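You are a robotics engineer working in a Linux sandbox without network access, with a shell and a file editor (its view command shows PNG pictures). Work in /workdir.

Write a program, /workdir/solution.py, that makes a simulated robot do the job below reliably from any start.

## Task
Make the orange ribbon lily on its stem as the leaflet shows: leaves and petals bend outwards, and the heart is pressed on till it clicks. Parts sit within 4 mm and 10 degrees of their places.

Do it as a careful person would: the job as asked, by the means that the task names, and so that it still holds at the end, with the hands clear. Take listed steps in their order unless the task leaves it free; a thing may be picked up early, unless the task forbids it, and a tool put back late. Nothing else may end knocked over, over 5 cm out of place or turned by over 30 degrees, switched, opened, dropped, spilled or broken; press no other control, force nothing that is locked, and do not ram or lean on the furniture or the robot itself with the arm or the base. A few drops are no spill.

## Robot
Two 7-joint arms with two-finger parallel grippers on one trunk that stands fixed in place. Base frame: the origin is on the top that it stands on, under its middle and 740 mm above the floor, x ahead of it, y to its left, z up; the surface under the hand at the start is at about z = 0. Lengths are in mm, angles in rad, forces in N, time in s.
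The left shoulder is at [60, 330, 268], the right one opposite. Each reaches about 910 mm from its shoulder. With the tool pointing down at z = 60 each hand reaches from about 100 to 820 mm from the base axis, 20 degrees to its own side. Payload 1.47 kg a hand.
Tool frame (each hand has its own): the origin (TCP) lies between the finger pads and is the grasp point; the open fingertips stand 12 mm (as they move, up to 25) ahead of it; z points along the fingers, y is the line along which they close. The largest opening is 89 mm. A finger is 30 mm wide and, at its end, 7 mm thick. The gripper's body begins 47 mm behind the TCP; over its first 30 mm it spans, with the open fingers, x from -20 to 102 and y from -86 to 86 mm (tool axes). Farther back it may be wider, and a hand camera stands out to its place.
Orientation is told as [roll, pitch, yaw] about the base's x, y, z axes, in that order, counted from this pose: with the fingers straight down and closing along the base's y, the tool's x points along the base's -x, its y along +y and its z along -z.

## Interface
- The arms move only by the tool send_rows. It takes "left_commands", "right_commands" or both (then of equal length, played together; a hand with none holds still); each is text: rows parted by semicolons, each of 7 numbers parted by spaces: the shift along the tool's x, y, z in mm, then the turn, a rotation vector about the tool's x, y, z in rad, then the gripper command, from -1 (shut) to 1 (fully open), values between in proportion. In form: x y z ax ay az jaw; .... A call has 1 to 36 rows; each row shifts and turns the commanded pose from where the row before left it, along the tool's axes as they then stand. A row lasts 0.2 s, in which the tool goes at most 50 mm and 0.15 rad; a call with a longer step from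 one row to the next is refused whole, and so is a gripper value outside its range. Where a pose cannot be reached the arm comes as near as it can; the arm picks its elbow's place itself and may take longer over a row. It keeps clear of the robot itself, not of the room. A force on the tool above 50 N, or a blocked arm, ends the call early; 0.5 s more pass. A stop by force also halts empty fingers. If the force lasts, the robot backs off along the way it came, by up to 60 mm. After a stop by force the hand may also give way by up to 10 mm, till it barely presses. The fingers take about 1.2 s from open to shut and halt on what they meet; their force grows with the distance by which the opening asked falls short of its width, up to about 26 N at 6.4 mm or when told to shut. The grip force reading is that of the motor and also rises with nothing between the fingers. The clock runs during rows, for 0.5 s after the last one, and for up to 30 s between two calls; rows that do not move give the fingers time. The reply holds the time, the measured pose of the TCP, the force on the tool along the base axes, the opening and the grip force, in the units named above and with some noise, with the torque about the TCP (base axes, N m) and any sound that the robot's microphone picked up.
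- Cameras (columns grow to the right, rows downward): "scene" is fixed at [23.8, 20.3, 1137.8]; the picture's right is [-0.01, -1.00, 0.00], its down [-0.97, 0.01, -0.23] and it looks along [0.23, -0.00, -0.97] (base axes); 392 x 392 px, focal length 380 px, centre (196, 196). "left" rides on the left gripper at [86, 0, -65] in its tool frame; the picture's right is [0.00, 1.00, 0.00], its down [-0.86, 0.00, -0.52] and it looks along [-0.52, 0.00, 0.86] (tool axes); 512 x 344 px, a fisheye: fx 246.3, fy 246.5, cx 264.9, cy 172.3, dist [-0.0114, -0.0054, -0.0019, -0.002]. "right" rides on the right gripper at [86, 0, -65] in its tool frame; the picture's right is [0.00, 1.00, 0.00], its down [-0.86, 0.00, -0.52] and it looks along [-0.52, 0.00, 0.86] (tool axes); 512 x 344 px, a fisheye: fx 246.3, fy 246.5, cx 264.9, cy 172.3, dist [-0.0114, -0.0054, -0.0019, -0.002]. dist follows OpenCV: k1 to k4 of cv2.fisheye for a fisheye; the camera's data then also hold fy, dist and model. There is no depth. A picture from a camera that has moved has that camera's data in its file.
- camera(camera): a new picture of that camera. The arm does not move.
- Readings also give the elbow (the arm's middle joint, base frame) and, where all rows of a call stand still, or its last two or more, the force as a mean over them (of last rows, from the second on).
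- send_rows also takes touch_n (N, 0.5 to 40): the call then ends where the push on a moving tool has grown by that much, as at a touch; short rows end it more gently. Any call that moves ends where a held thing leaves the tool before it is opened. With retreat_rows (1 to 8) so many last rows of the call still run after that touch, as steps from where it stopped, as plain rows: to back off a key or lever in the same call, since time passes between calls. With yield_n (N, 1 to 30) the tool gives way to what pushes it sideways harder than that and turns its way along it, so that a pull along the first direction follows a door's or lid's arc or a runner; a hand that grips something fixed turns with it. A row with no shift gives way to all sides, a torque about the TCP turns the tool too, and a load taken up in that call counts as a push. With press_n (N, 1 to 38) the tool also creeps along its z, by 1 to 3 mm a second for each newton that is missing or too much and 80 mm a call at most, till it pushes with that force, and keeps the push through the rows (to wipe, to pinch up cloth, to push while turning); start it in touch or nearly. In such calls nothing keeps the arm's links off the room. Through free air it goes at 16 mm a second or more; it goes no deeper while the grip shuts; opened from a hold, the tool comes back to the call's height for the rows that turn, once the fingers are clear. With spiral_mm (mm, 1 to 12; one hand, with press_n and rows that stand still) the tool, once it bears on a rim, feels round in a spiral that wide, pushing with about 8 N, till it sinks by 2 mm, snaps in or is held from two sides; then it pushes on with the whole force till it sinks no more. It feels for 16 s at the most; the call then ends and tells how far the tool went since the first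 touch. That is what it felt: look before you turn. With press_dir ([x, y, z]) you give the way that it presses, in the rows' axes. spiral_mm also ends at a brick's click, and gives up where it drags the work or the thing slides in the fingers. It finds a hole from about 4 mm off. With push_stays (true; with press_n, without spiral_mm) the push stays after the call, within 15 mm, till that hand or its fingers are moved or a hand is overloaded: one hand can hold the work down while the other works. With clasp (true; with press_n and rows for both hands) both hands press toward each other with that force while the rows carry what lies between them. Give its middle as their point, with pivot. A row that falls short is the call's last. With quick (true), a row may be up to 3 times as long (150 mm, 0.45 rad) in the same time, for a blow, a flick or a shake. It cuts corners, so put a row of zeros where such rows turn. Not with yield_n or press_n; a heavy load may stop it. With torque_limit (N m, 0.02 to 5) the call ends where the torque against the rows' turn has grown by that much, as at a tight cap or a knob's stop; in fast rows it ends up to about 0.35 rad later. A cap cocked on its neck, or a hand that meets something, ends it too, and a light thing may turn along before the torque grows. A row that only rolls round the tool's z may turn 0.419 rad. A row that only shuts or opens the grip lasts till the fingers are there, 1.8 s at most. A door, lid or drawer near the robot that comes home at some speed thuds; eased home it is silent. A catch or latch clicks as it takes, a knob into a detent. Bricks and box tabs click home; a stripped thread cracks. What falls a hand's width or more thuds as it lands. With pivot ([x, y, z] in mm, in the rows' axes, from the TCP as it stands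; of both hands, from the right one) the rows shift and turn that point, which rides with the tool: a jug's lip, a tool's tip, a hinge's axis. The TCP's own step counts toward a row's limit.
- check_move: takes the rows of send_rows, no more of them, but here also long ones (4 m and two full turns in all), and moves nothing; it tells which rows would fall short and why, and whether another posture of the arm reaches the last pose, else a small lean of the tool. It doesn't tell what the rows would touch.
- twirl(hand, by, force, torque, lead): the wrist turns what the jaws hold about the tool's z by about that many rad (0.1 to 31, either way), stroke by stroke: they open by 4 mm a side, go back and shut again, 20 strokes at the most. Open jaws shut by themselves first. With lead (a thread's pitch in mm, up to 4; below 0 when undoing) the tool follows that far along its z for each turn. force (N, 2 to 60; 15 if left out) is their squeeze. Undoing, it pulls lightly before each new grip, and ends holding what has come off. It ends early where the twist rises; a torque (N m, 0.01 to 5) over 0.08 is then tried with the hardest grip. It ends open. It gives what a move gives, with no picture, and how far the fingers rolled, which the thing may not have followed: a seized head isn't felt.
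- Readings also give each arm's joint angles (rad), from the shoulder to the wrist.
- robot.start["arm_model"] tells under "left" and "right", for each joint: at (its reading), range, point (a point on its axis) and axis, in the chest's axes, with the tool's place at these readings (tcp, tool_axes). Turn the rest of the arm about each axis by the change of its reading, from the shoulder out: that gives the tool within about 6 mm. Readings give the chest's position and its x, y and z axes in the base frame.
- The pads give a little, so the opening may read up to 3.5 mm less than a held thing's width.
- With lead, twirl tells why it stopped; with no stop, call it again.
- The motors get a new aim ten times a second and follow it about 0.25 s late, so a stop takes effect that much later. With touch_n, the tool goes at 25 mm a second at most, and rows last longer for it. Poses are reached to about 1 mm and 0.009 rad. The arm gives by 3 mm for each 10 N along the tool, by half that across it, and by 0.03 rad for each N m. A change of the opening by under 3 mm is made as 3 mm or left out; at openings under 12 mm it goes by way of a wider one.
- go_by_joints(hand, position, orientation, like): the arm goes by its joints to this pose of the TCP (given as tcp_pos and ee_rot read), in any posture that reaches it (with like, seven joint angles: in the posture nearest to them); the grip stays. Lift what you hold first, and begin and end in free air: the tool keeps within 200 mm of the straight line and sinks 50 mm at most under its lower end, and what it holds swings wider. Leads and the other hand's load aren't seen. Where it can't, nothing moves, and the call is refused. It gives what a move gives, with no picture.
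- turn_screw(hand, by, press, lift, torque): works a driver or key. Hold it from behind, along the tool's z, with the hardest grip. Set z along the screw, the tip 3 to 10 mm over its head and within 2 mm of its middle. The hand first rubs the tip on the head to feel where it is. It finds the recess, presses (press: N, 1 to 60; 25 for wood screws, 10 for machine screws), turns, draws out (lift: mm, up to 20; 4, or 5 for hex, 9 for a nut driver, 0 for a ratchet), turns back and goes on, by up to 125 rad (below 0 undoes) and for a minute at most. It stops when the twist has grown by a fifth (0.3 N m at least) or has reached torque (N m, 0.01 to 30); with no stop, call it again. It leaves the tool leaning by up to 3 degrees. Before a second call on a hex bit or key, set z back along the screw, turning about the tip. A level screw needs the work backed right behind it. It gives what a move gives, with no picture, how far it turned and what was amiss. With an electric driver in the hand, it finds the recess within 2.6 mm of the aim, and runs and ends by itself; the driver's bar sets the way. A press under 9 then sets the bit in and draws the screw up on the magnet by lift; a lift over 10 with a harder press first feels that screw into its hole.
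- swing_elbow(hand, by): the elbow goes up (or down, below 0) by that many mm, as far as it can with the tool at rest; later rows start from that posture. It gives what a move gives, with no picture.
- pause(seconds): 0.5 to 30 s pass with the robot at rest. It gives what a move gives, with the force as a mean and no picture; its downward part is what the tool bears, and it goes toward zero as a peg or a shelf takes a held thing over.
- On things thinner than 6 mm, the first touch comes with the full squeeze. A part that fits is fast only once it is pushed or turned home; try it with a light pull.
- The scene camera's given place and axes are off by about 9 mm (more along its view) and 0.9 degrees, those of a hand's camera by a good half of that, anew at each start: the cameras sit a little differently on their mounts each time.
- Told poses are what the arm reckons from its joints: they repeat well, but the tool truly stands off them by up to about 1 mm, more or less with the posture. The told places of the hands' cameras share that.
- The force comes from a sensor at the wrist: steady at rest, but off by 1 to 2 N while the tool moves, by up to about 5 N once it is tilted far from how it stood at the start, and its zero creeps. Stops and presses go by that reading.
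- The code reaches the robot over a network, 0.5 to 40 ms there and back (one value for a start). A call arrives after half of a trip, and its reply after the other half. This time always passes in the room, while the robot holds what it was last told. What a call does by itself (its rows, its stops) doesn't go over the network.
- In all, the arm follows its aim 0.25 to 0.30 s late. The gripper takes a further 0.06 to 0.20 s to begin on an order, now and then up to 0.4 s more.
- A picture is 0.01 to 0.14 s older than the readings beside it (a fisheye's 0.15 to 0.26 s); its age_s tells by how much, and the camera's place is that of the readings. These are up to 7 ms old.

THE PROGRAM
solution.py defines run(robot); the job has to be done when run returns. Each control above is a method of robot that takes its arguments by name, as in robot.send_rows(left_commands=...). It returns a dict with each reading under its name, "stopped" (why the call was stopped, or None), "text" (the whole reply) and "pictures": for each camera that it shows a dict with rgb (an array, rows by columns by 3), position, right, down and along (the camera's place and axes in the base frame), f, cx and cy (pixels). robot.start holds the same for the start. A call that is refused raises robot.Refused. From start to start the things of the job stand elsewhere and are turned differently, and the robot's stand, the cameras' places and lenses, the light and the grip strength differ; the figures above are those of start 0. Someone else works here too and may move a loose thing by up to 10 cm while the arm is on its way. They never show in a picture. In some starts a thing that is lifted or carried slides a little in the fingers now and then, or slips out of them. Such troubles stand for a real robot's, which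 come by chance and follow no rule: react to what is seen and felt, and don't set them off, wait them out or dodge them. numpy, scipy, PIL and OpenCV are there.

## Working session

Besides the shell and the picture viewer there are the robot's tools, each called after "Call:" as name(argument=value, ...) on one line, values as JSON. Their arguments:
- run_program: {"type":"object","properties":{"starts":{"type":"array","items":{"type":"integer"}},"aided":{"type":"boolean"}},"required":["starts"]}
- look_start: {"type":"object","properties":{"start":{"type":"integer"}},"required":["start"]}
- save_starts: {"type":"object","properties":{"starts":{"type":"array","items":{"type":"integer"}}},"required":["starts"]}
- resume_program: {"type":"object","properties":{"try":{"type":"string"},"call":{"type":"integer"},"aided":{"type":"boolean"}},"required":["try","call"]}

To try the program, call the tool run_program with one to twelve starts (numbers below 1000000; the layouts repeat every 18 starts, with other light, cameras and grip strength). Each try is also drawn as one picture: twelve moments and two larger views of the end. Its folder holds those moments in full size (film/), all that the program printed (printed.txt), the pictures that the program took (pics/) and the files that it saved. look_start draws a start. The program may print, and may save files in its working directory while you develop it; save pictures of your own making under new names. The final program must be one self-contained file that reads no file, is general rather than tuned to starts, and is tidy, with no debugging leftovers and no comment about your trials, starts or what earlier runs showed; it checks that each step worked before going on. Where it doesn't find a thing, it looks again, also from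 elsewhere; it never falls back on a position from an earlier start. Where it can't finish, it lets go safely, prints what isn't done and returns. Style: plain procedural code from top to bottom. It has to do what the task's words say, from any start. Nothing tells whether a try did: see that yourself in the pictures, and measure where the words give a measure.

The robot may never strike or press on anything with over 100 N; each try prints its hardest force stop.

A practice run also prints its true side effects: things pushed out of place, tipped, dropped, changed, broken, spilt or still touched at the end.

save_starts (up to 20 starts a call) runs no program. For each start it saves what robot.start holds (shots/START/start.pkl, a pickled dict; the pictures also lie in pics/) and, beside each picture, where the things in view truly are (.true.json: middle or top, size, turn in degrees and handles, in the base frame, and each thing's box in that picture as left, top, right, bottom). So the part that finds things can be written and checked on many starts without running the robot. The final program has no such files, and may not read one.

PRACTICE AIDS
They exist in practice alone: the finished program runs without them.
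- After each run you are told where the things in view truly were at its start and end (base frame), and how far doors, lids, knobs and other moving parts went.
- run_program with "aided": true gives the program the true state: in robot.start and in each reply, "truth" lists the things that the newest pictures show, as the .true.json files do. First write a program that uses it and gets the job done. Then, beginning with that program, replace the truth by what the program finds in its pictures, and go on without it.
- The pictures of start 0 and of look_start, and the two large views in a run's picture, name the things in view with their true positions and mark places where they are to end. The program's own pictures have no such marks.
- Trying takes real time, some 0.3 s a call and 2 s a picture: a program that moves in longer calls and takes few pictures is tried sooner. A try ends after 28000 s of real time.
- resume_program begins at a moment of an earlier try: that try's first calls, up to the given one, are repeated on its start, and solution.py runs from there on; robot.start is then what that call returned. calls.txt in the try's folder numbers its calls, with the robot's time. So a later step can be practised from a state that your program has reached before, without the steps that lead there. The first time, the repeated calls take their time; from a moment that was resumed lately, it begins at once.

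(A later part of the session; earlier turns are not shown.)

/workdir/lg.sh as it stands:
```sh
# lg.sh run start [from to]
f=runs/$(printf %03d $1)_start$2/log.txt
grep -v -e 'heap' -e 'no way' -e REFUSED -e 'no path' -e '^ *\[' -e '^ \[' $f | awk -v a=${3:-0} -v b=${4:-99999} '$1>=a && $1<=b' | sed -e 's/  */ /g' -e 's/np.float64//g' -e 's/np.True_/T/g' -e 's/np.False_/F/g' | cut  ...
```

Call:
run_program(starts=[0,1,2,4,5,6,7,9,12,14])

```text
start 0: the program ran to its end; ended at 3387 s after 2088 calls; force stops 0; side effects: none; picture: runs/016_start0/film.png
truly, at the start (base frame, mm): flower pot middle [292.0, 78.0, 86.0], turned -78.0 degrees; long satin leaf middle [501.0, -248.0, 2.0], turned -56.0 degrees; long satin leaf middle [377.0, -171.0, 41.0], turned 0.0 degrees; short satin leaf middle [367.0, -229.0, 25.0], turned 0.0 degrees; short satin leaf middle [300.0, -429.0, 3.0], turned 147.0 degrees; large petal ring middle [186.0, 359.0, 21.0], turned 92.0 degrees; wide satin petal middle [357.0, 496.0, 1.0], turned -154.0 degrees; wide satin petal middle [288.0, 312.0, 29.0], turned 9.0 degrees; wide satin petal middle [415.0, 270.0, 9.0], turned -157.0 degrees; wide satin petal middle [178.0, 200.0, 6.0], turned -54.0 degrees; wide satin petal middle [288.0, 188.0, 3.0], turned 157.0 degrees; wide satin petal middle [140.0, 474.0, 1.0], turned -160.0 degrees; small petal ring middle [127.0, 0.0, 7.0], turned 14.0 degrees; upright satin petal middle [82.0, -98.0, 2.0], turned -52.0 degrees; upright satin petal middle [273.0, -171.0, 38.0], turned 0.0 degrees; upright satin petal middle [273.0, -229.0, 38.0], turned 0.0 degrees
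truly, at the end (base frame, mm): flower pot middle [292.0, 78.0, 86.0], turned -78.0 degrees; long satin leaf middle [281.0, 129.0, 80.0], turned 102.0 degrees; long satin leaf middle [303.0, 27.0, 80.0], turned -78.0 degrees; short satin leaf middle [263.0, 71.0, 96.0], turned -168.0 degrees; short satin leaf middle [320.0, 84.0, 96.0], turned 12.0 degrees; large petal ring middle [292.0, 78.0, 142.0], turned 163.0 degrees; wide satin petal middle [248.0, 91.0, 163.0], turned 163.0 degrees; wide satin petal middle [335.0, 65.0, 163.0], turned -17.0 degrees; wide satin petal middle [302.0, 33.0, 163.0], turned -77.0 degrees; wide satin petal middle [325.0, 109.0, 163.0], turned 43.0 degrees; wide satin petal middle [282.0, 122.0, 163.0], turned 103.0 degrees; wide satin petal middle [258.0, 47.0, 163.0], turned -137.0 degrees; small petal ring middle [292.0, 77.0, 155.0], turned -168.0 degrees; upright satin petal middle [310.0, 64.0, 185.0], turned -33.0 degrees; upright satin petal middle [304.0, 97.0, 185.0], turned 57.0 degrees; upright satin petal middle [280.0, 58.0, 185.0], turned -123.0 degrees
The lily is finished.
refused 26 of 655 home 17 rounds 22 calls 2062 real 3204

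start 1: the program ran to its end; ended at 4239 s after 2514 calls; force stops 0; side effects: lily heart is still touched; picture: runs/016_start1/film.png
truly, at the start (base frame, mm): flower pot middle [319.0, -30.0, 86.0], turned 66.0 degrees; long satin leaf middle [294.0, -159.0, 2.0], turned 37.0 degrees; long satin leaf middle [427.0, -271.0, 41.0], turned 0.0 degrees; short satin leaf middle [417.0, -329.0, 25.0], turned 0.0 degrees; short satin leaf middle [382.0, -530.0, 3.0], turned 85.0 degrees; large petal ring middle [348.0, 138.0, 21.0], turned -47.0 degrees; wide satin petal middle [169.0, 42.0, 1.0], turned -64.0 degrees; wide satin petal middle [347.0, 240.0, 30.0], turned 0.0 degrees; wide satin petal middle [562.0, 270.0, 1.0], turned 78.0 degrees; wide satin petal middle [293.0, 419.0, 1.0], turned 104.0 degrees; wide satin petal middle [111.0, 138.0, 1.0], turned 170.0 degrees; wide satin petal middle [419.0, 132.0, 8.0], turned 135.0 degrees; small petal ring middle [257.0, 332.0, 21.0], turned -180.0 degrees; upright satin petal middle [200.0, -342.0, 9.0], turned -121.0 degrees; upright satin petal middle [323.0, -271.0, 38.0], turned 0.0 degrees; upright satin petal middle [323.0, -329.0, 38.0], turned 0.0 degrees
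truly, at the end (base frame, mm): flower pot middle [319.0, -30.0, 86.0], turned 66.0 degrees; long satin leaf middle [340.0, 18.0, 80.0], turned 66.0 degrees; long satin leaf middle [298.0, -78.0, 80.0], turned -114.0 degrees; short satin leaf middle [346.0, -42.0, 96.0], turned -24.0 degrees; short satin leaf middle [292.0, -18.0, 96.0], turned 156.0 degrees; large petal ring middle [319.0, -30.0, 142.0], turned -54.0 degrees; wide satin petal middle [292.0, 7.0, 163.0], turned 126.0 degrees; wide satin petal middle [337.0, 11.0, 163.0], turned 66.0 degrees; wide satin petal middle [274.0, -34.0, 163.0], turned -174.0 degrees; wide satin petal middle [364.0, -25.0, 163.0], turned 6.0 degrees; wide satin petal middle [300.0, -72.0, 163.0], turned -114.0 degrees; wide satin petal middle [346.0, -67.0, 163.0], turned -54.0 degrees; small petal ring middle [319.0, -30.0, 155.0], turned 156.0 degrees; upright satin petal middle [329.0, -51.0, 185.0], turned -69.0 degrees; upright satin petal middle [298.0, -38.0, 185.0], turned -159.0 degrees; upright satin petal middle [340.0, -22.0, 185.0], turned 21.0 degrees
enough
refused 20 of 785 home 16 rounds 23 calls 2494 real 4101

start 2: the program ran to its end; ended at 3931 s after 2368 calls; force stops 0; side effects: none; picture: runs/016_start2/film.png
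truly, at the start (base frame, mm): flower pot middle [341.0, 96.0, 86.0], turned -89.0 degrees; long satin leaf middle [182.0, -164.0, 2.0], turned -29.0 degrees; long satin leaf middle [400.0, -102.0, 41.0], turned 3.0 degrees; short satin leaf middle [392.0, -161.0, 25.0], turned 3.0 degrees; short satin leaf middle [388.0, -335.0, 3.0], turned 22.0 degrees; large petal ring middle [339.0, 542.0, 7.0], turned 48.0 degrees; wide satin petal middle [465.0, 343.0, 8.0], turned 156.0 degrees; wide satin petal middle [347.0, 390.0, 30.0], turned 0.0 degrees; wide satin petal middle [453.0, 188.0, 1.0], turned -99.0 degrees; wide satin petal middle [118.0, 477.0, 1.0], turned -148.0 degrees; wide satin petal middle [226.0, 217.0, 1.0], turned 141.0 degrees; wide satin petal middle [596.0, 353.0, 1.0], turned -18.0 degrees; small petal ring middle [232.0, 382.0, 21.0], turned -84.0 degrees; upright satin petal middle [464.0, -173.0, 9.0], turned 165.0 degrees; upright satin petal middle [295.0, -108.0, 38.0], turned 3.0 degrees; upright satin petal middle [298.0, -166.0, 38.0], turned 3.0 degrees
truly, at the end (base frame, mm): flower pot middle [387.0, 52.0, 86.0], turned -93.0 degrees; long satin leaf middle [390.0, 104.0, 80.0], turned 87.0 degrees; long satin leaf middle [385.0, 0.0, 80.0], turned -93.0 degrees; short satin leaf middle [416.0, 51.0, 96.0], turned -3.0 degrees; short satin leaf middle [358.0, 54.0, 96.0], turned 177.0 degrees; large petal ring middle [387.0, 52.0, 142.0], turned -34.0 degrees; wide satin petal middle [350.0, 78.0, 163.0], turned 146.0 degrees; wide satin petal middle [390.0, 98.0, 163.0], turned 86.0 degrees; wide satin petal middle [384.0, 7.0, 163.0], turned -94.0 degrees; wide satin petal middle [346.0, 33.0, 163.0], turned -154.0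 degrees; wide satin petal middle [425.0, 27.0, 163.0], turned -34.0 degrees; wide satin petal middle [428.0, 72.0, 163.0], turned 26.0 degrees; small petal ring middle [387.0, 52.0, 155.0], turned -4.0 degrees; upright satin petal middle [370.0, 37.0, 185.0], turned -139.0 degrees; upright satin petal middle [402.0, 35.0, 185.0], turned -49.0 degrees; upright satin petal middle [405.0, 67.0, 185.0], turned 41.0 degrees
enough
refused 26 of 722 home 16 rounds 25 calls 2342 real 3664

start 4: the program ran to its end; ended at 1231 s after 684 calls; force stops 0; side effects: none; picture: runs/016_start4/film.png
truly, at the start (base frame, mm): flower pot middle [335.0, 201.0, 86.0], turned 160.0 degrees; long satin leaf middle [154.0, -222.0, 2.0], turned -140.0 degrees; long satin leaf middle [427.0, -21.0, 41.0], turned 0.0 degrees; short satin leaf middle [417.0, -79.0, 25.0], turned 0.0 degrees; short satin leaf middle [505.0, -74.0, 3.0], turned -44.0 degrees; large petal ring middle [343.0, 627.0, 13.0], turned -73.0 degrees; wide satin petal middle [354.0, 713.0, 1.0], turned -170.0 degrees; wide satin petal middle [347.0, 490.0, 29.0], turned 0.0 degrees; wide satin petal middle [106.0, 626.0, 1.0], turned 78.0 degrees; wide satin petal middle [237.0, 408.0, 9.0], turned -25.0 degrees; wide satin petal middle [481.0, 556.0, 8.0], turned -125.0 degrees; wide satin petal middle [439.0, 317.0, 1.0], turned -151.0 degrees; small petal ring middle [215.0, 348.0, 7.0], turned -171.0 degrees; upright satin petal middle [498.0, -41.0, 9.0], turned 178.0 degrees; upright satin petal middle [323.0, -21.0, 38.0], turned 0.0 degrees; upright satin petal middle [323.0, -79.0, 38.0], turned 0.0 degrees
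truly, at the end (base frame, mm): flower pot middle [335.0, 201.0, 86.0], turned 160.0 degrees; long satin leaf middle [384.0, 183.0, 80.0], turned -20.0 degrees; long satin leaf middle [286.0, 219.0, 80.0], turned 160.0 degrees; short satin leaf middle [324.0, 174.0, 96.0], turned -110.0 degrees; short satin leaf middle [505.0, -74.0, 3.0], turned -45.0 degrees; large petal ring middle [343.0, 627.0, 13.0], turned -73.0 degrees; wide satin petal middle [354.0, 713.0, 1.0], turned -170.0 degrees; wide satin petal middle [347.0, 490.0, 29.0], turned 0.0 degrees; wide satin petal middle [106.0, 626.0, 1.0], turned 78.0 degrees; wide satin petal middle [237.0, 408.0, 9.0], turned -25.0 degrees; wide satin petal middle [481.0, 556.0, 8.0], turned -125.0 degrees; wide satin petal middle [439.0, 317.0, 1.0], turned -151.0 degrees; small petal ring middle [215.0, 348.0, 7.0], turned -171.0 degrees; upright satin petal middle [499.0, -41.0, 3.0], turned 173.0 degrees; upright satin petal middle [323.0, -21.0, 38.0], turned 0.0 degrees; upright satin petal middle [323.0, -79.0, 38.0], turned 0.0 degrees
enough
refused 23 of 264 home 3 rounds 12 calls 661 real 1540

start 5: the program ran to its end; ended at 1986 s after 1178 calls; force stops 6, the hardest at 68 N; side effects: none; picture: runs/016_start5/film.png
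truly, at the start (base frame, mm): flower pot middle [324.0, 68.0, 86.0], turned 10.0 degrees; long satin leaf middle [512.0, -124.0, 2.0], turned -36.0 degrees; long satin leaf middle [427.0, -121.0, 41.0], turned 0.0 degrees; short satin leaf middle [417.0, -179.0, 25.0], turned 0.0 degrees; short satin leaf middle [499.0, -61.0, 4.0], turned 158.0 degrees; large petal ring middle [203.0, 371.0, 14.0], turned 176.0 degrees; wide satin petal middle [61.0, 431.0, 1.0], turned -23.0 degrees; wide satin petal middle [339.0, 326.0, 30.0], turned -90.0 degrees; wide satin petal middle [618.0, 465.0, 1.0], turned -77.0 degrees; wide satin petal middle [368.0, 557.0, 1.0], turned 165.0 degrees; wide satin petal middle [168.0, 194.0, 1.0], turned -30.0 degrees; wide satin petal middle [398.0, 208.0, 1.0], turned 9.0 degrees; small petal ring middle [423.0, 474.0, 21.0], turned -81.0 degrees; upright satin petal middle [143.0, 12.0, 2.0], turned 15.0 degrees; upright satin petal middle [323.0, -121.0, 38.0], turned 0.0 degrees; upright satin petal middle [323.0, -179.0, 38.0], turned 0.0 degrees
truly, at the end (base frame, mm): flower pot middle [313.0, 78.0, 86.0], turned 26.0 degrees; long satin leaf middle [361.0, 100.0, 80.0], turned 26.0 degrees; long satin leaf middle [267.0, 54.0, 80.0], turned -154.0 degrees; short satin leaf middle [326.0, 51.0, 96.0], turned -64.0 degrees; short satin leaf middle [300.0, 104.0, 96.0], turned 116.0 degrees; large petal ring middle [313.0, 78.0, 142.0], turned -89.0 degrees; wide satin petal middle [61.0, 431.0, 1.0], turned -23.0 degrees; wide satin petal middle [439.0, 432.0, 30.0], turned 6.0 degrees; wide satin petal middle [312.0, 123.0, 163.0], turned 91.0 degrees; wide satin petal middle [314.0, 32.0, 163.0], turned -89.0 degrees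; wide satin petal middle [352.0, 101.0, 163.0], turned 31.0 degrees; wide satin petal middle [274.0, 100.0, 163.0], turned 151.0 degrees; small petal ring middle [313.0, 78.0, 155.0], turned -70.0 degrees; upright satin petal middle [143.0, 12.0, 2.0], turned 15.0 degrees; upright satin petal middle [322.0, -121.0, 38.0], turned 1.0 degrees; upright satin petal middle [322.0, -179.0, 38.0], turned 1.0 degrees
enough
refused 5 of 334 home 10 rounds 19 calls 1173 real 2096

start 6: the program ran to its end; ended at 1854 s after 1035 calls; force stops 0; side effects: none; picture: runs/016_start6/film.png
truly, at the start (base frame, mm): flower pot middle [335.0, -131.0, 86.0], turned -70.0 degrees; long satin leaf middle [493.0, -388.0, 2.0], turned 138.0 degrees; long satin leaf middle [427.0, -321.0, 41.0], turned 0.0 degrees; short satin leaf middle [417.0, -379.0, 25.0], turned 0.0 degrees; short satin leaf middle [253.0, -495.0, 3.0], turned 39.0 degrees; large petal ring middle [213.0, 182.0, 15.0], turned 137.0 degrees; wide satin petal middle [474.0, 360.0, 1.0], turned 85.0 degrees; wide satin petal middle [347.0, 190.0, 29.0], turned 0.0 degrees; wide satin petal middle [171.0, 273.0, 1.0], turned 16.0 degrees; wide satin petal middle [479.0, 193.0, 8.0], turned 116.0 degrees; wide satin petal middle [302.0, 20.0, 1.0], turned -36.0 degrees; wide satin petal middle [609.0, 200.0, 1.0], turned 3.0 degrees; small petal ring middle [153.0, 26.0, 7.0], turned 79.0 degrees; upright satin petal middle [473.0, -167.0, 2.0], turned 111.0 degrees; upright satin petal middle [323.0, -321.0, 38.0], turned 0.0 degrees; upright satin petal middle [323.0, -379.0, 38.0], turned 0.0 degrees
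truly, at the end (base frame, mm): flower pot middle [335.0, -131.0, 86.0], turned -70.0 degrees; long satin leaf middle [317.0, -82.0, 80.0], turned 110.0 degrees; long satin leaf middle [353.0, -180.0, 80.0], turned -70.0 degrees; short satin leaf middle [308.0, -141.0, 96.0], turned -160.0 degrees; short satin leaf middle [362.0, -120.0, 96.0], turned 20.0 degrees; large petal ring middle [335.0, -131.0, 142.0], turned -70.0 degrees; wide satin petal middle [474.0, 360.0, 1.0], turned 85.0 degrees; wide satin petal middle [348.0, 190.0, 29.0], turned 0.0 degrees; wide satin petal middle [171.0, 273.0, 1.0], turned 16.0 degrees; wide satin petal middle [479.0, 193.0, 8.0], turned 116.0 degrees; wide satin petal middle [609.0, 200.0, 1.0], turned 3.0 degrees; small petal ring middle [335.0, -131.0, 155.0], turned 21.0 degrees; upright satin petal middle [473.0, -167.0, 2.0], turned 111.0 degrees; upright satin petal middle [323.0, -321.0, 38.0], turned 0.0 degrees; upright satin petal middle [323.0, -379.0, 38.0], turned 0.0 degrees; upright satin petal middle [176.0, -263.0, 2.0], turned -172.0 degrees
enough
refused 4 of 292 home 5 rounds 14 calls 1031 real 1844

start 7: the program ran to its end; ended at 3967 s after 2234 calls; force stops 0; side effects: lily heart is still touched; picture: runs/016_start7/film.png
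truly, at the start (base frame, mm): flower pot middle [369.0, 116.0, 86.0], turned -91.0 degrees; long satin leaf middle [191.0, -107.0, 2.0], turned 123.0 degrees; long satin leaf middle [421.0, -123.0, 41.0], turned 1.0 degrees; short satin leaf middle [411.0, -181.0, 25.0], turned 1.0 degrees; short satin leaf middle [420.0, -301.0, 1.0], turned -53.0 degrees; large petal ring middle [348.0, 305.0, 21.0], turned -53.0 degrees; wide satin petal middle [462.0, 511.0, 8.0], turned -26.0 degrees; wide satin petal middle [363.0, 398.0, 30.0], turned 1.0 degrees; wide satin petal middle [170.0, 240.0, 1.0], turned 72.0 degrees; wide satin petal middle [382.0, 234.0, 1.0], turned 139.0 degrees; wide satin petal middle [318.0, 514.0, 8.0], turned -149.0 degrees; wide satin petal middle [184.0, 462.0, 1.0], turned 137.0 degrees; small petal ring middle [246.0, 248.0, 7.0], turned -27.0 degrees; upright satin petal middle [158.0, -253.0, 2.0], turned 103.0 degrees; upright satin petal middle [316.0, -124.0, 38.0], turned 1.0 degrees; upright satin petal middle [317.0, -182.0, 38.0], turned 1.0 degrees
truly, at the end (base frame, mm): flower pot middle [379.0, 113.0, 86.0], turned -80.0 degrees; long satin leaf middle [368.0, 164.0, 80.0], turned 100.0 degrees; long satin leaf middle [390.0, 62.0, 80.0], turned -80.0 degrees; short satin leaf middle [350.0, 108.0, 96.0], turned -170.0 degrees; short satin leaf middle [408.0, 118.0, 96.0], turned 10.0 degrees; large petal ring middle [379.0, 113.0, 142.0], turned -139.0 degrees; wide satin petal middle [413.0, 143.0, 163.0], turned 41.0 degrees; wide satin petal middle [336.0, 128.0, 163.0], turned 161.0 degrees; wide satin petal middle [388.0, 69.0, 163.0], turned -79.0 degrees; wide satin petal middle [370.0, 158.0, 164.0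], turned 101.0 degrees; wide satin petal middle [422.0, 98.0, 163.0], turned -19.0 degrees; wide satin petal middle [344.0, 84.0, 163.0], turned -139.0 degrees; small petal ring middle [379.0, 113.0, 155.0], turned 12.0 degrees; upright satin petal middle [367.0, 94.0, 185.0], turned -123.0 degrees; upright satin petal middle [360.0, 127.0, 185.0], turned 147.0 degrees; upright satin petal middle [398.0, 101.0, 185.0], turned -33.0 degrees
enough
refused 37 of 741 home 16 rounds 21 calls 2197 real 3944

start 9: the program ran to its end; ended at 3806 s after 2205 calls; force stops 0; side effects: none; picture: runs/016_start9/film.png
truly, at the start (base frame, mm): flower pot middle [350.0, 77.0, 86.0], turned 32.0 degrees; long satin leaf middle [509.0, -203.0, 2.0], turned 111.0 degrees; long satin leaf middle [427.0, -121.0, 41.0], turned 0.0 degrees; short satin leaf middle [417.0, -179.0, 25.0], turned 0.0 degrees; short satin leaf middle [177.0, -173.0, 3.0], turned -3.0 degrees; large petal ring middle [467.0, 527.0, 13.0], turned -59.0 degrees; wide satin petal middle [389.0, 560.0, 1.0], turned -12.0 degrees; wide satin petal middle [347.0, 390.0, 29.0], turned 0.0 degrees; wide satin petal middle [469.0, 247.0, 1.0], turned 40.0 degrees; wide satin petal middle [183.0, 541.0, 1.0], turned 146.0 degrees; wide satin petal middle [497.0, 439.0, 3.0], turned 119.0 degrees; wide satin petal middle [432.0, 315.0, 29.0], turned 0.0 degrees; small petal ring middle [195.0, 307.0, 7.0], turned -96.0 degrees; upright satin petal middle [354.0, 203.0, 2.0], turned 137.0 degrees; upright satin petal middle [323.0, -121.0, 38.0], turned 0.0 degrees; upright satin petal middle [323.0, -179.0, 38.0], turned 0.0 degrees
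truly, at the end (base frame, mm): flower pot middle [349.0, 81.0, 86.0], turned 30.0 degrees; long satin leaf middle [394.0, 107.0, 80.0], turned 30.0 degrees; long satin leaf middle [304.0, 55.0, 80.0], turned -150.0 degrees; short satin leaf middle [363.0, 55.0, 96.0], turned -60.0 degrees; short satin leaf middle [334.0, 106.0, 96.0], turned 120.0 degrees; large petal ring middle [349.0, 81.0, 142.0], turned 150.0 degrees; wide satin petal middle [388.0, 57.0, 163.0], turned -30.0 degrees; wide satin petal middle [348.0, 126.0, 163.0], turned 90.0 degrees; wide satin petal middle [309.0, 59.0, 163.0], turned -150.0 degrees; wide satin petal middle [349.0, 35.0, 163.0], turned -90.0 degrees; wide satin petal middle [388.0, 103.0, 163.0], turned 30.0 degrees; wide satin petal middle [310.0, 104.0, 163.0], turned 150.0 degrees; small petal ring middle [349.0, 81.0, 155.0], turned 30.0 degrees; upright satin petal middle [343.0, 59.0, 185.0], turned -105.0 degrees; upright satin petal middle [327.0, 87.0, 185.0], turned 165.0 degrees; upright satin petal middle [371.0, 75.0, 185.0], turned -15.0 degrees
enough
refused 18 of 693 home 16 rounds 25 calls 2187 real 3643

start 12: the program ran to its end; ended at 3687 s after 2212 calls; force stops 0; side effects: none; picture: runs/016_start12/film.png
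truly, at the start (base frame, mm): flower pot middle [317.0, 91.0, 86.0], turned -32.0 degrees; long satin leaf middle [393.0, -303.0, 2.0], turned 59.0 degrees; long satin leaf middle [425.0, -139.0, 41.0], turned 0.0 degrees; short satin leaf middle [415.0, -197.0, 25.0], turned 0.0 degrees; short satin leaf middle [506.0, -228.0, 3.0], turned -46.0 degrees; large petal ring middle [239.0, 325.0, 21.0], turned 161.0 degrees; wide satin petal middle [158.0, 491.0, 1.0], turned -1.0 degrees; wide satin petal middle [347.0, 390.0, 30.0], turned 0.0 degrees; wide satin petal middle [452.0, 221.0, 1.0], turned 4.0 degrees; wide satin petal middle [324.0, 217.0, 1.0], turned -134.0 degrees; wide satin petal middle [181.0, 260.0, 1.0], turned -176.0 degrees; wide satin petal middle [462.0, 546.0, 1.0], turned -155.0 degrees; small petal ring middle [159.0, 203.0, 7.0], turned 78.0 degrees; upright satin petal middle [441.0, 1.0, 2.0], turned 4.0 degrees; upright satin petal middle [320.0, -139.0, 38.0], turned 0.0 degrees; upright satin petal middle [320.0, -197.0, 38.0], turned 0.0 degrees
truly, at the end (base frame, mm): flower pot middle [317.0, 91.0, 86.0], turned -32.0 degrees; long satin leaf middle [362.0, 64.0, 80.0], turned -32.0 degrees; long satin leaf middle [273.0, 119.0, 80.0], turned 148.0 degrees; short satin leaf middle [302.0, 67.0, 96.0], turned -122.0 degrees; large petal ring middle [317.0, 91.0, 142.0], turned 28.0 degrees; wide satin petal middle [279.0, 115.0, 163.0], turned 148.0 degrees; wide satin petal middle [318.0, 137.0, 163.0], turned 88.0 degrees; wide satin petal middle [316.0, 46.0, 163.0], turned -92.0 degrees; wide satin petal middle [277.0, 70.0, 163.0], turned -152.0 degrees; wide satin petal middle [356.0, 67.0, 163.0], turned -32.0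 degrees; wide satin petal middle [357.0, 113.0, 163.0], turned 28.0 degrees; small petal ring middle [317.0, 91.0, 155.0], turned -32.0 degrees; upright satin petal middle [339.0, 98.0, 185.0], turned 13.0 degrees; upright satin petal middle [324.0, 69.0, 185.0], turned -77.0 degrees; upright satin petal middle [312.0, 114.0, 185.0], turned 103.0 degrees; fringed heart middle [317.0, 92.0, 184.0], turned -82.0 degrees
enough
refused 22 of 662 home 16 rounds 25 calls 2190 real 3291

start 14: the program ran to its end; ended at 3519 s after 2103 calls; force stops 0; side effects: none; picture: runs/016_start14/film.png
truly, at the start (base frame, mm): flower pot middle [320.0, 20.0, 86.0], turned -90.0 degrees; long satin leaf middle [197.0, -66.0, 2.0], turned -120.0 degrees; long satin leaf middle [427.0, -221.0, 41.0], turned 0.0 degrees; short satin leaf middle [417.0, -279.0, 25.0], turned 0.0 degrees; short satin leaf middle [360.0, -448.0, 3.0], turned 93.0 degrees; large petal ring middle [448.0, 178.0, 21.0], turned -140.0 degrees; wide satin petal middle [172.0, 200.0, 1.0], turned -15.0 degrees; wide satin petal middle [347.0, 290.0, 30.0], turned 0.0 degrees; wide satin petal middle [362.0, 457.0, 1.0], turned 159.0 degrees; wide satin petal middle [289.0, 147.0, 8.0], turned 70.0 degrees; wide satin petal middle [201.0, 103.0, 1.0], turned -15.0 degrees; wide satin petal middle [201.0, 337.0, 1.0], turned 73.0 degrees; small petal ring middle [251.0, 436.0, 7.0], turned 151.0 degrees; upright satin petal middle [89.0, -202.0, 2.0], turned 48.0 degrees; upright satin petal middle [323.0, -221.0, 38.0], turned 0.0 degrees; upright satin petal middle [323.0, -279.0, 38.0], turned 0.0 degrees
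truly, at the end (base frame, mm): flower pot middle [320.0, 20.0, 86.0], turned -90.0 degrees; long satin leaf middle [320.0, 72.0, 80.0], turned 90.0 degrees; long satin leaf middle [320.0, -32.0, 80.0], turned -90.0 degrees; wide satin petal middle [358.0, 45.0, 163.0], turned 33.0 degrees; wide satin petal middle [319.0, 65.0, 163.0], turned 93.0 degrees; wide satin petal middle [282.0, -5.0, 163.0], turned -147.0 degrees; wide satin petal middle [280.0, 41.0, 163.0], turned 153.0 degrees; wide satin petal middle [322.0, -26.0, 163.0], turned -87.0 degrees; wide satin petal middle [360.0, -1.0, 163.0], turned -27.0 degrees; upright satin petal middle [336.0, 36.0, 185.0], turned 45.0 degrees; upright satin petal middle [336.0, 4.0, 185.0], turned -45.0 degrees; shipping label middle [215.0, -700.0, 75.0], turned -90.0 degrees; label feeder middle [241.0, -700.0, 38.0], turned -90.0 degrees; hair clip box middle [110.0, -655.0, 16.0], turned -90.0 degrees; satin leaf box middle [102.0, -745.0, 14.0], turned -91.0 degrees; satin petal box middle [10.0, -655.0, 15.0], turned -91.0 degrees
enough
refused 6 of 591 home 16 rounds 25 calls 2097 real 3266
```

View /workdir/runs/016_start0/film.png

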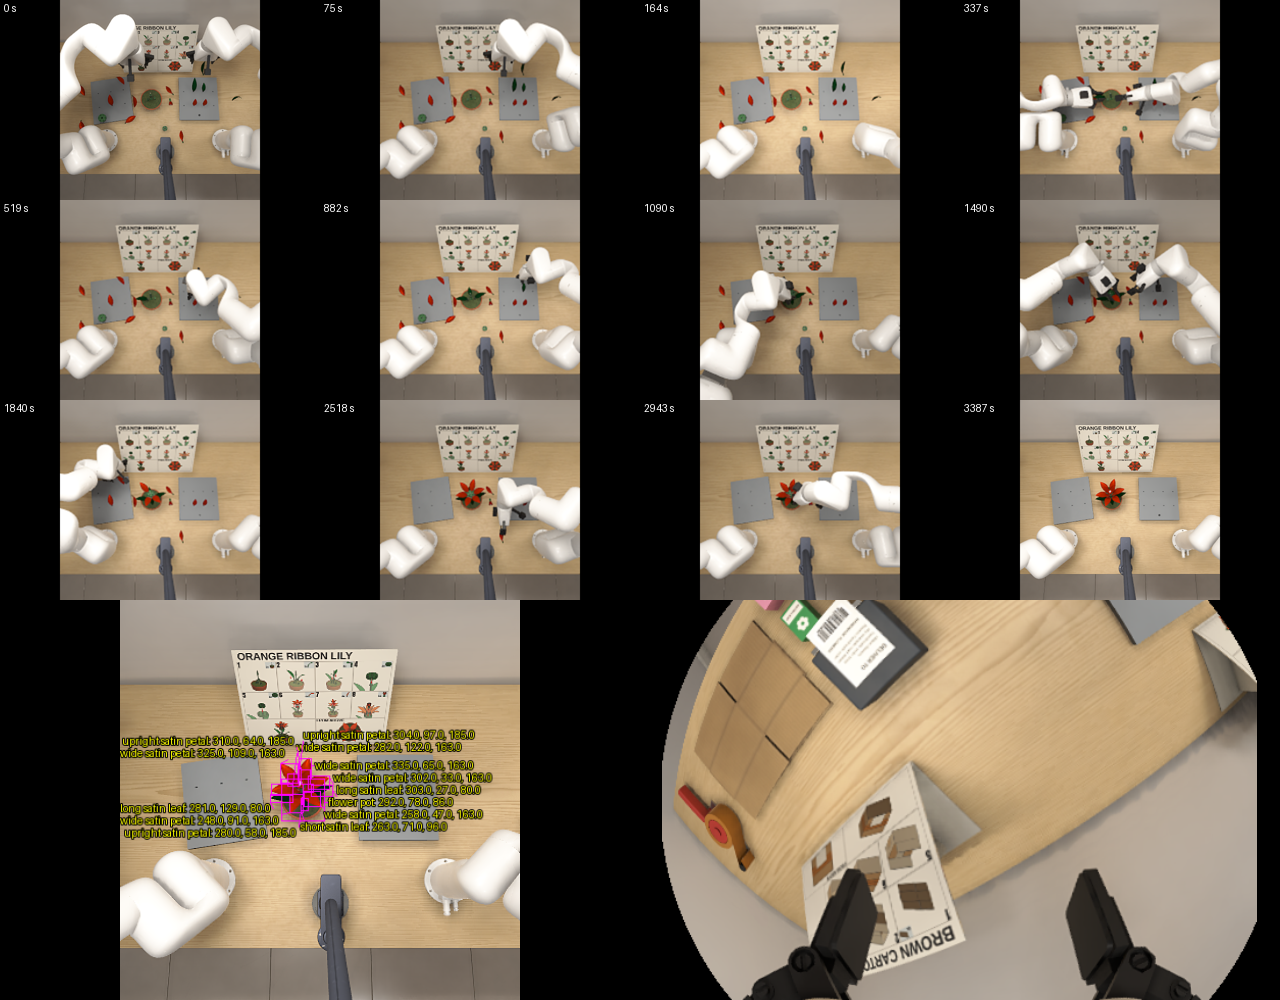

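```bash
cd /workdir; sh lg.sh 16 0 | awk '/PART heart/{f=1} f' | grep -v -e 'still there' -e above -e 'rack' | cut -c1-190; for s in 1 12; do echo == $s; sh lg.sh 16 $s | awk '/PART heart/{f=1} f' | grep -v -e 'still there' -e above -e 'rack' -e 'at grasp' | cut -c1-170 | head -32; done
```

```text
 1887 2974 PART heart [284.36 -33.2 9.41] 0
 1904 2997 refit heart 0.85 [0.79 1.57] [284.16 -33.59 8.99]
 1904 3003 plan ('right', False, (14.5), (11.7), array([-0.05, 0.34, -0.94]))
 1914 3011 at grasp [-0.27 0.35 -0.08] [ 0.02 0.03 -0.05] 19.1 19.0
 1915 3012 gripped [ 0.03 0.03 -0.01] 16.1 11.7 25.9
 1916 3013 holding right 16.1 None
 1933 3045 refit heart 0.69 [2.2 5.51] [442.63 -31.23 214.23]
 1933 3051 take over 16.1 ((8.8), (23.4), array([ 0.22, -0.82, -0.52]))
 1943 3061 at grasp [ 0.04 -0.77 0.29] [ 0.1 -0.14 0.12] 30.8 31.0
 1944 3062 gripped [ 0.32 -0.14 0.32] 23.1 23.4 25.2
 1945 3063 released [-0.85 -0.91 -0.66] 18.5
 1946 3065 holding left 23.1 6.8
 1971 3104 measure 0.81 0.43 [ 56. 54. 73. 67. 76. 121.] part [ 0.13 -0.18 -0.06] 3.8 seat [ 0.55 -0.3 -0.36] 1.0
 1985 3123 feel 0 0 0 12 -0.1 -0.1 10.1 -0.2 0.1 0.1|-0.2 -0.3 2.3 -0.0 -0.1 1.0|-0.3 0.3 1.2 0.1 -0.2 2.1|-0.3 0.5 0.4 0.2 -0.1 3.5
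 1986 3126 before release [-0.29 0.22 1.45] [ 1.34 -0.36 -0.09] 23.1
 1987 3128 released [ 0.03 -0.05 0.29] 26.0
 1990 3131 measure 0.5 0.49 [ 14. 17. 63. 107.] part [-0.01 -0.43 -0.04] 2.0 seat [-0.04 -0.91 -0.04] 0.5
 1990 3131 sits False [-0.42 -0.21 0. ] [ 1.38 -1.11 -0.68]
 2002 3144 measure 0.48 0.55 [24. 36. 23. 85. 96. 66.] part [0.05 0.22 0.28] 0.5 seat [-0.54 0.14 0.54] 0.8
 2002 3144 sits True [-0.37 0.47 -0.26] [-0.28 -0.49 1.09]
 2013 3153 press [0.08 0.02 3.43] [ 0.12 -0.37 0.11] False
 2014 3154 press [0.08 0.22 2.13] [ 0.27 -0.37 0.17] False
 2015 3154 press [-0.02 0.22 1.23] [ 0.38 -0.33 0.19] False
 2016 3155 press [0.08 0.12 0.23] [ 0.15 -0.29 -0.13] False
 2017 3155 press [ 0.08 0.12 -0.57] [ 0.06 -0.32 -0.23] False
 2018 3156 press [ 0.08 0.12 -0.47] [ 0.04 -0.32 -0.25] False
 2019 3156 press [ 0.18 -0.18 -1.27] [-0.58 -0.13 2.03] False
 2020 3158 press [ 0.38 -0.48 -1.27] [-0.88 0.48 4.13] False
 2021 3159 press [ 0.58 -0.28 -1.27] [-1.19 0. 5.64] False
 2022 3160 press [ 0.18 -0.68 -1.37] [-0.35 0.72 7.51] False
 2023 3161 press [ 0.18 -0.28 -1.37] [-0.12 -0.53 8.96] False
 2024 3162 press [ 0.28 -0.68 -1.47] [-0.53 0.49 11.2 ] False
 2025 3163 press [ 0.38 0.02 -1.47] [-0.62 -0.84 12.58] False
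 2026 3165 press [ 0.48 -0.28 -1.47] [-1.12 0.07 14.71] False
 2027 3166 press [ 0.48 -0.28 -1.47] [-1.2 0.19 14.97] False
 2028 3167 SOUND ['heard: snap']
 2028 3167 press [ 0.48 -0.38 -2.37] [-2.34 1.68 16.95] True
 2059 3197 inspect upright petal 0.43 303.0 [1.97 1.84]
 2059 3197 inspect wide petal 0.76 382.0 [1.08 2.9 ]
 2059 3198 inspect wide petal 0.74 526.0 [0.74 3.76]
 2059 3198 inspect wide petal 0.77 465.0 [0.81 3.58]
 2059 3198 inspect wide petal 0.68 415.0 [0.79 2.72]
 2059 3198 inspect wide petal 0.77 426.0 [1.23 3.12]
 2059 3198 inspect wide petal 0.74 334.0 [0.77 3.8 ]
 2059 3198 inspect upright petal 0.78 289.0 [1.08 3.97]
 2059 3198 inspect heart 0.56 49.0 [0.85 1.37]
 2059 3199 inspect upright petal 0.78 294.0 [1.93 4.36]
 2059 3199 inspect upright petal 0.62 299.0 [1.32 3.5 ]
 2059 3199 inspect small ring 0.62 159.0 [0.49 1.26]
 2059 3199 inspect large ring 0.71 660.0 [0.32 1.77]
 2059 3199 inspect short leaf 0.63 501.0 [0.67 4.58]
 2059 3199 inspect long leaf 0.87 570.0 [0.41 3.91]
 2059 3200 inspect long leaf 0.81 632.0 [0.18 3.59]
 2059 3200 inspect short leaf 0.72 438.0 [0.84 4.48]
== 1
 1789 2957 PART heart [ 536.28 -310.3 9.6 ] 0
 1803 2984 refit heart 0.82 [0.92 3.56] [ 535.39 -309.91 9.74]
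 1803 2989 plan ('right', False, (13.2), (11.2), array([ 0., 0., -1.]))
 1815 2998 gripped [0.02 0.1 0.29] 10.1 11.2 28.2
 1816 2999 holding right 10.1 None
 1835 3036 refit heart 0.59 [2.96 6.92] [444.42 29.2 375.16]
 1835 3037 holding right 10.1 None
 1847 3060 refit heart 0.55 [ 2.03 11.52] [364.34 148.69 295.68]
 1847 3061 holding right 10.1 None
 1861 3093 refit heart 0.54 [ 3.12 10.52] [364.69 29.07 375.49]
 1861 3095 holding right 10.1 None
 1879 3137 refit heart 0.65 [ 1.93 19.33] [281.73 28.75 384. ]
 1879 3140 take over 10.1 ((13.1), (23.4), array([-0.11, -0.88, -0.46]))
 1891 3154 gripped [ 0.53 -0.24 0.54] 22.9 23.4 28.3
 1892 3154 released [-0.91 -1.16 0.52] 13.2
 1893 3156 holding left 22.9 12.6
 1913 3179 measure 0.66 0.45 [ 4. 61. 87. 103. 57. 150.] part [-0.44 0.77 1.11] 3.1 seat [ 0.43 -0.45 -0.34] 0.4
 1913 3179 no room with this grip 0 1.6605447854815063 3.2338119419519913
 1941 3215 follow ((0.71), array([-0.56, -0.4 , -0.1 ]), (179.81500808171992))
 1948 3224 laid down [293.51 499.56 14.95]
 1950 3225 PART heart [293.51 499.56 14.95] 5
 1960 3245 refit heart 0.78 [6.99 7.97] [295.35 500.39 8.43]
 1960 3249 plan ('left', False, (16.7), (10.9), array([-0., -0., -1.]))
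 1973 3260 gripped [-0.07 -0.19 0.03] 10.1 10.9 27.9
 1974 3261 holding left 10.1 None
 1987 3287 refit heart 0.56 [2.7 6.94] [434.01 32.5 390.11]
 1987 3287 holding left 10.1 None
 2004 3315 refit heart 0.66 [ 5.07 37.81] [193.22 -27.58 389.08]
 2004 3318 take over 10.1 ((16.1), (23.4), array([-0.33, 0.76, -0.55]))
 2014 3329 gripped [-0.51 -0.44 -0.02] 22.9 23.4 27.7
 2015 3330 released [-0.48 -4.26 1.25] 13.2
 2016 3332 holding right 22.9 11.7
== 12
 1728 2736 PART heart [152.69 -47.1 9.42] 0
 1750 2771 refit heart 0.82 [0.84 0.56] [153.04 -47.81 9.33]
 1750 2780 plan ('right', False, (10.2), (10.9), array([ 0., 0., -1.]))
 1760 2787 gripped [-0.13 0.23 -0.07] 9.9 10.9 22.2
 1761 2788 holding right 9.9 None
 1780 2828 refit heart 0.65 [2.15 9.04] [442.3 -29.52 219.9 ]
 1780 2834 take over 9.9 ((6.3), (23.4), array([ 0.15, -0.85, -0.51]))
 1790 2846 gripped [1.02 0.82 0.88] 22.8 23.4 21.4
 1791 2847 released [-2.34 0.36 -0.55] 13.2
 1792 2850 holding left 22.8 4.5
 1812 2873 measure 0.75 0.49 [ 64. 52. 72. 68. 96. 126.] part [ 0.27 -0.69 0.83] 0.9 seat [-0.35 -0.11 -0.23] 0.6
 1830 2894 feel 0 0 0 12 -0.2 0.1 10.9 -0.3 -0.0 -0.1|-0.1 0.3 2.3 -0.3 -0.0 0.9|-0.2 0.3 2.0 -0.0 0.1 2.4|0.1 0.5 1.0 -0.2 -0.3 3.7
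 1831 2896 before release [0.26 0.47 1.82] [0.01 0.08 0.36] 22.8
 1832 2898 released [-0.09 0.03 0.09] 26.0
 1835 2901 measure 0.34 0.5 [ 0. 22. 0. 112.] part [ 0.05 0.24 -0.15] 0.6 seat [-0.34 -0.01 -0.1 ] 0.1
 1835 2901 sits False [0.06 0.33 0.1 ] [-0.07 -0.05 0.06]
 1851 2919 measure 0.34 0.53 [ 33. 18. 27. 108. 86. 98.] part [ 0.77 0.33 -0.53] 2.3 seat [ 0.3 -0.02 0.71] 0.3
 1851 2919 sits False [-0.07 -0.3 -0.71] [ 0.26 -0. -0.1 ]
 1851 2919 PART heart [317.79 91.27 182.82] 1
 1865 2946 refit heart 0.49 [ 3.76 10.28] [318.94 92.59 183.28]
 1865 2946 STOCK
 1944 3038 STOCK
 2025 3122 STOCK
 2108 3207 STOCK
```

```bash
cd /workdir; cat > dg.sh <<'E'
# dg.sh run start : the rounds that went wrong, in short
sh lg.sh $1 $2 ${3:-0} ${4:-99999} | grep -e PART -e STOCK -e SLIP -e STOPPED -e 'plan None' -e 'over.*None' -e 'no room' -e follow -e laid -e sliding -e 'sits False' -e Trace -e 'refit.* 0\.[0-5][0-9]* \[[^]]*\] \[' -e touched | cut -c1-${5:-120} | awk '/PART/{p=$0; n=0; next} {if(!n++)print p; print "   " $0}'
E
for s in 4 5 6; do echo == $s; sh dg.sh 16 $s; done
```

```text
== 4
 188 554 PART long leaf [427.97 -20.81 40.68] slot 0
    224 598 laid down [179.41 214.48 21.11]
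 226 599 PART long leaf [179.41 214.48 21.11] 6
    253 694 laid down [179.94 214.32 21.18]
 255 695 PART long leaf [179.94 214.32 21.18] 12
    310 830 take over 26.4 None
    328 865 take over 26.4 None
    347 898 take over 26.4 None
    368 931 take over 26.4 None
    379 946 STOPPED send_rows stopped in row 6 (left hand): the force on the tool changed by as much as was asked; the comm
    379 946 laid down [178.44 222.1 18.24]
 381 947 PART long leaf [178.44 222.1 18.24] 18
    517 1244 sits False [ 0.9 0.13 -0.97] [ 0.28 -1.01 0.25]
    532 1264 sits False [-1.28 0.09 1.14] [0.02 0.05 0.12]
 546 1310 PART short leaf [505.68 -72.57 4.14] 0
    568 1360 STOPPED send_rows stopped in row 4 (right hand): the force on the tool changed by as much as was asked; the co
== 5
 76 375 PART long leaf [ 512.2 -123.3 3.14] 0
    99 448 touched 0.5 [1.42 0.12 3.35]
 181 571 PART long leaf [ 429.97 -121.19 40.59] slot 0
    251 649 sits False [ 0.61 0.74 -0.22] [ 1.24 0.65 -1.73]
 267 668 PART short leaf [499.9 -60.3 4.97] 0
    292 748 touched 2.5 [-1.4 -0.18 2.63]
    295 751 STOPPED send_rows stopped in row 5 (right hand): the held thing left the tool; the commanded pose is now the me
    295 751 SLIPPED OUT short leaf [503.64 -69.42 49.51]
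 567 1123 PART small ring [422.64 475.39 20.9 ] 0
    606 1208 refit small ring 0.59 [0.03 0.24] [324.45 69.75 186.51]
    645 1244 sits False [0.12 0.43 0.35] [-0.02 -0. -0. ]
 939 1650 PART wide petal [ 66.91 430.17 0.74] 0
    954 1702 plan None
 954 1703 PART wide petal [340.97 327.3 30.37] slot 0
    977 1735 STOPPED go_by_joints stopped (left hand): the held thing left the tool; the commanded pose is now the measured
    977 1735 SLIPPED OUT wide petal [410.91 188.27 169.49]
 982 1740 PART wide petal [ 61.45 433.04 2.3 ] 1
    994 1771 plan None
 994 1772 PART wide petal [410.91 188.27 15. ] 2
    1012 1808 refit wide petal 0.0 [30.69 48.01] [416.75 186.93 21.52]
    1012 1808 STOCK
 1091 1899 PART wide petal [ 61.25 432.5 1.85] 0
    1106 1932 plan None
 1106 1934 PART wide petal [412.75 173.84 112.32] 0
    1152 2015 follow None
    1156 2040 STOPPED go_by_joints stopped (left hand): the force on the tool passed its limit at 50 N (the readings are fr
    1159 2054 STOPPED go_by_joints stopped (left hand): the force on the tool passed its limit at 67 N (the readings are fr
    1160 2055 STOPPED go_by_joints stopped (left hand): the force on the tool passed its limit at 54 N (the readings are fr
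    1161 2056 STOPPED go_by_joints stopped (left hand): the force on the tool passed its limit at 59 N (the readings are fr
    1162 2075 STOPPED go_by_joints stopped (left hand): the force on the tool passed its limit at 68 N (the readings are fr
    1164 2083 STOPPED go_by_joints stopped (left hand): the force on the tool passed its limit at 51 N (the readings are fr
    1168 2093 STOPPED go_by_joints stopped (left hand): the held thing left the tool; the commanded pose is now the measure
    1168 2093 SLIPPED OUT wide petal [410.76 439.71 79.48]
    1171 2094 STOPPED send_rows stopped in row 3 (left hand): the force on the tool changed by as much as was asked; the co
    1171 2094 laid down [410.76 439.71 15. ]
== 6
 77 308 PART long leaf [ 492.03 -384.7 3.45] 0
    96 373 touched 0.5 [-0.67 0.19 2.71]
 179 514 PART long leaf [ 429.5 -320.21 40.44] slot 0
    252 589 sits False [ 0.16 -0.6 0.5 ] [ 0.03 -0. -0.16]
 266 613 PART short leaf [ 252.21 -494.9 2.99] 0
    382 804 sits False [ 0.35 -0.18 0.3 ] [-1.64 1.72 -1.19]
 559 1000 PART small ring [152.29 26. 6.57] 0
    645 1099 sits False [ 0.16 -0.97 0.08] [-0.22 0.49 0.95]
    658 1115 sits False [-0.47 1.12 1.19] [0. 0.02 0.01]
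 658 1115 PART small ring [ 333.74 -131. 154.89] 1
    670 1186 refit small ring 0.58 [1.67 1.43] [ 335.26 -131.06 154.83]
    670 1186 STOCK
 748 1318 PART small ring [ 253.14 -802.62 137.15] 0
    762 1372 refit small ring 0.51 [183.71 166.96] [ 130.35 -855.34 15.86]
    762 1372 STOCK
 844 1510 PART small ring [ 634.79 -231.19 201.72] 0
    857 1553 refit small ring 0.35 [ 6.26 159.28] [ 639.88 -235.14 195.75]
    857 1553 STOCK
    936 1671 STOCK
 1017 1786 PART small ring [ 252.16 -349. -0.38] 0
    1031 1842 plan None
```

```bash
cd /workdir; awk '$1>=939' runs/016_start5/log.txt | grep -v -e '^ *\[' | sed -e 's/  */ /g' -e 's/np.float64//g' | cut -c1-210 | grep -v -e 'heap' | head -70; grep heap runs/016_start5/log.txt | awk '$1>1000' | sed -e 's/  */ /g' -e 's/np.float64//g' | cut -c1-170; sed -n '1145,1175p' runs/016_start5/calls.txt | cut -c1-220
```

```text
 939 1650 measure 0.95 0.73 [ 0. 164. 0. 177.] part [ 0.05 -0.92 1.28] 4.3 seat [-0.34 -0.55 0.35] 0.3
 939 1650 sits True [-0.21 -0.49 0.93] [-1.1 3.92 -0.87]
 939 1650 PART wide petal [ 66.91 430.17 0.74] 0
 954 1692 refit wide petal 0.88 [ 78.5 179.91] [ 61.45 433.04 1.36]
 954 1692 above -0.94
 954 1702 plan None
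 954 1703 PART wide petal [340.97 327.3 30.37] slot 0
 964 1717 rack 0.71 [-1.79 0.18 0.59]
 964 1717 refit wide petal 0.91 [0.72 0.44] [339.16 327.61 31.06]
 964 1717 above 0.68
 964 1721 plan ('left', True, (4.5), (29.1), array([-0. , -0.01, -1. ]))
 969 1725 still there wide petal 0.94 [177. 184.] [0.38 0.09 0.17]
 974 1727 at grasp [0.14 0.02 0.15] [-0.17 -0.1 0.31] 36.7 37.0
 975 1728 gripped [ 0.92 -0.42 0.74] 29.2 29.1 27.6
 976 1729 holding left 29.2 2.5
 977 1735 STOPPED go_by_joints stopped (left hand): the held thing left the tool; the commanded pose is now the measured one
 977 1735 SLIPPED OUT wide petal [410.91 188.27 169.49]
 982 1740 PART wide petal [ 61.45 433.04 2.3 ] 1
 994 1764 refit wide petal 0.86 [1.35 0.26] [ 61.12 432.66 1.21]
 994 1764 above -1.2
 994 1771 plan None
 994 1772 PART wide petal [410.91 188.27 15. ] 2
 1012 1808 refit wide petal 0.0 [30.69 48.01] [416.75 186.93 21.52]
 1012 1808 STOCK
 1091 1899 PART wide petal [ 61.25 432.5 1.85] 0
 1106 1927 refit wide petal 0.9 [1.08 0.6 ] [ 60.82 433.01 2.93]
 1106 1927 above 0.78
 1106 1932 plan None
 1106 1934 PART wide petal [412.75 173.84 112.32] 0
 1118 1951 refit wide petal 0.81 [1.07 0.35] [412.46 174.09 111.33]
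 1118 1951 above 0.0
 1118 1955 plan ('left', True, (4.0), (27.3), array([-0.19, 0.27, -0.94]))
 1123 1958 still there wide petal 0.68 [110. 156.] [-0.07 -0.13 -0.37]
 1128 1961 at grasp [ 0.15 -0.24 0.07] [-0.08 -0.75 0.16] 35.1 35.0
 1129 1962 gripped [-0.81 -1.24 0.68] 28.9 27.3 28.1
 1130 1964 holding left 28.4 2.0
 1135 1972 still there flower 0.05 [ 76. 1488.] [0.51 0.31 0.56]
 1152 2015 follow None
 1156 2040 STOPPED go_by_joints stopped (left hand): the force on the tool passed its limit at 50 N (the readings are from after the stop); the commanded pose is now the me
 1157 2047 no path left [ 0.84 -0.3 -0.08 2.24 -0.65 1.22 -0.53] [ 0.66 0.56 -0.99 1.96 0.28 1.39 2.64] (array([103.37, 35.17]), array([225.95, 251.2 ]))
 1159 2054 STOPPED go_by_joints stopped (left hand): the force on the tool passed its limit at 67 N (the readings are from after the stop); the commanded pose is now the me
 1160 2055 STOPPED go_by_joints stopped (left hand): the force on the tool passed its limit at 54 N (the readings are from after the stop); the commanded pose is now the me
 1161 2056 STOPPED go_by_joints stopped (left hand): the force on the tool passed its limit at 59 N (the readings are from after the stop); the commanded pose is now the me
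 1161 2065 no path left [-0.24 0.2 0.73 1.99 -0.61 1.46 -1.7 ] [-1.31 0.99 1.4 1.9 -0.82 1.73 -2.71] (array([46.87, 35.21]), array([254.09, 233.4 ]))
 1162 2075 STOPPED go_by_joints stopped (left hand): the force on the tool passed its limit at 68 N (the readings are from after the stop); the commanded pose is now the me
 1164 2083 STOPPED go_by_joints stopped (left hand): the force on the tool passed its limit at 51 N (the readings are from after the stop); the commanded pose is now the me
 1166 2090 REFUSED go_by_joints it found no way there; nothing moved
 1168 2093 STOPPED go_by_joints stopped (left hand): the held thing left the tool; the commanded pose is now the measured one
 1168 2093 SLIPPED OUT wide petal [410.76 439.71 79.48]
 1171 2094 STOPPED send_rows stopped in row 3 (left hand): the force on the tool changed by as much as was asked; the commanded pose now lies on the row's line, as far a
 1171 2094 laid down [410.76 439.71 15. ]
 1012 1808 heap 1 718 1.0 [406.6 164.47 116.75] False
 1012 1808 heap 1 139 1.0 [393.13 188.97 122.63] False
 1091 1889 heap 1 1831 1.0 [ 64.02 431.51 15.58] ('wide petal', (0.82), 326, array([ 61.25, 432.5 , 2.83]))
 1091 1892 heap 1 487 1.0 [ 202.11 -144.36 12.11] ('heart', (0.85), 289, array([ 207.72, -134.98, 7.71]))
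 1091 1895 heap 1 617 1.0 [142.66 20.14 10.19] ('upright petal', (0.8), 376, array([142.53, 12.74, 1.54]))
 1091 1896 heap 1 1051 1.0 [413.62 184.05 113.53] ('wide petal', (0.87), 526, array([412.75, 173.84, 112.32]))
 1091 1897 heap 1 315 1.0 [544.16 30.05 74.64] ('upright petal', (0.29), -31, array([552.78, 31.25, 54.25]))
 1091 1898 heap 1 530 1.0 [467.49 15.12 6.78] ('upright petal', (0.91), 533, array([463. , 12.37, 2.31]))
 1091 1898 heap 1 296 0.72 [ 324.9 -178.76 55.63] ('upright petal', (0.87), 300, array([ 321.69, -178.49, 37.2 ]))
 1091 1899 heap 1 281 1.0 [ 324.2 -119.96 53.43] ('upright petal', (0.85), 289, array([ 321.15, -120.44, 37.05]))
1145 1920.1 s check_move
1146 1922.0 s send_rows
1147 1922.0 s camera
1148 1924.4 s send_rows
1149 1926.0 s go_by_joints
1150 1928.3 s go_by_joints
1151 1929.4 s send_rows
1152 1929.4 s camera
1153 1935.2 s go_by_joints
1154 1936.4 s send_rows
1155 1939.1 s go_by_joints
1156 1940.8 s go_by_joints
1157 1941.9 s go_by_joints
1158 1950.1 s go_by_joints
1159 1951.4 s go_by_joints
1160 1952.5 s go_by_joints
1161 1953.5 s go_by_joints
1162 1963.2 s go_by_joints
1163 1964.2 s go_by_joints
1164 1968.7 s go_by_joints
1165 1970.0 s go_by_joints
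1166 1974.7 s go_by_joints
1167 1976.8 s go_by_joints
1168 1979.0 s go_by_joints
1169 1980.1 s send_rows
1170 1980.2 s check_move
1171 1981.9 s send_rows
1172 1983.8 s send_rows
1173 1985.5 s send_rows
```

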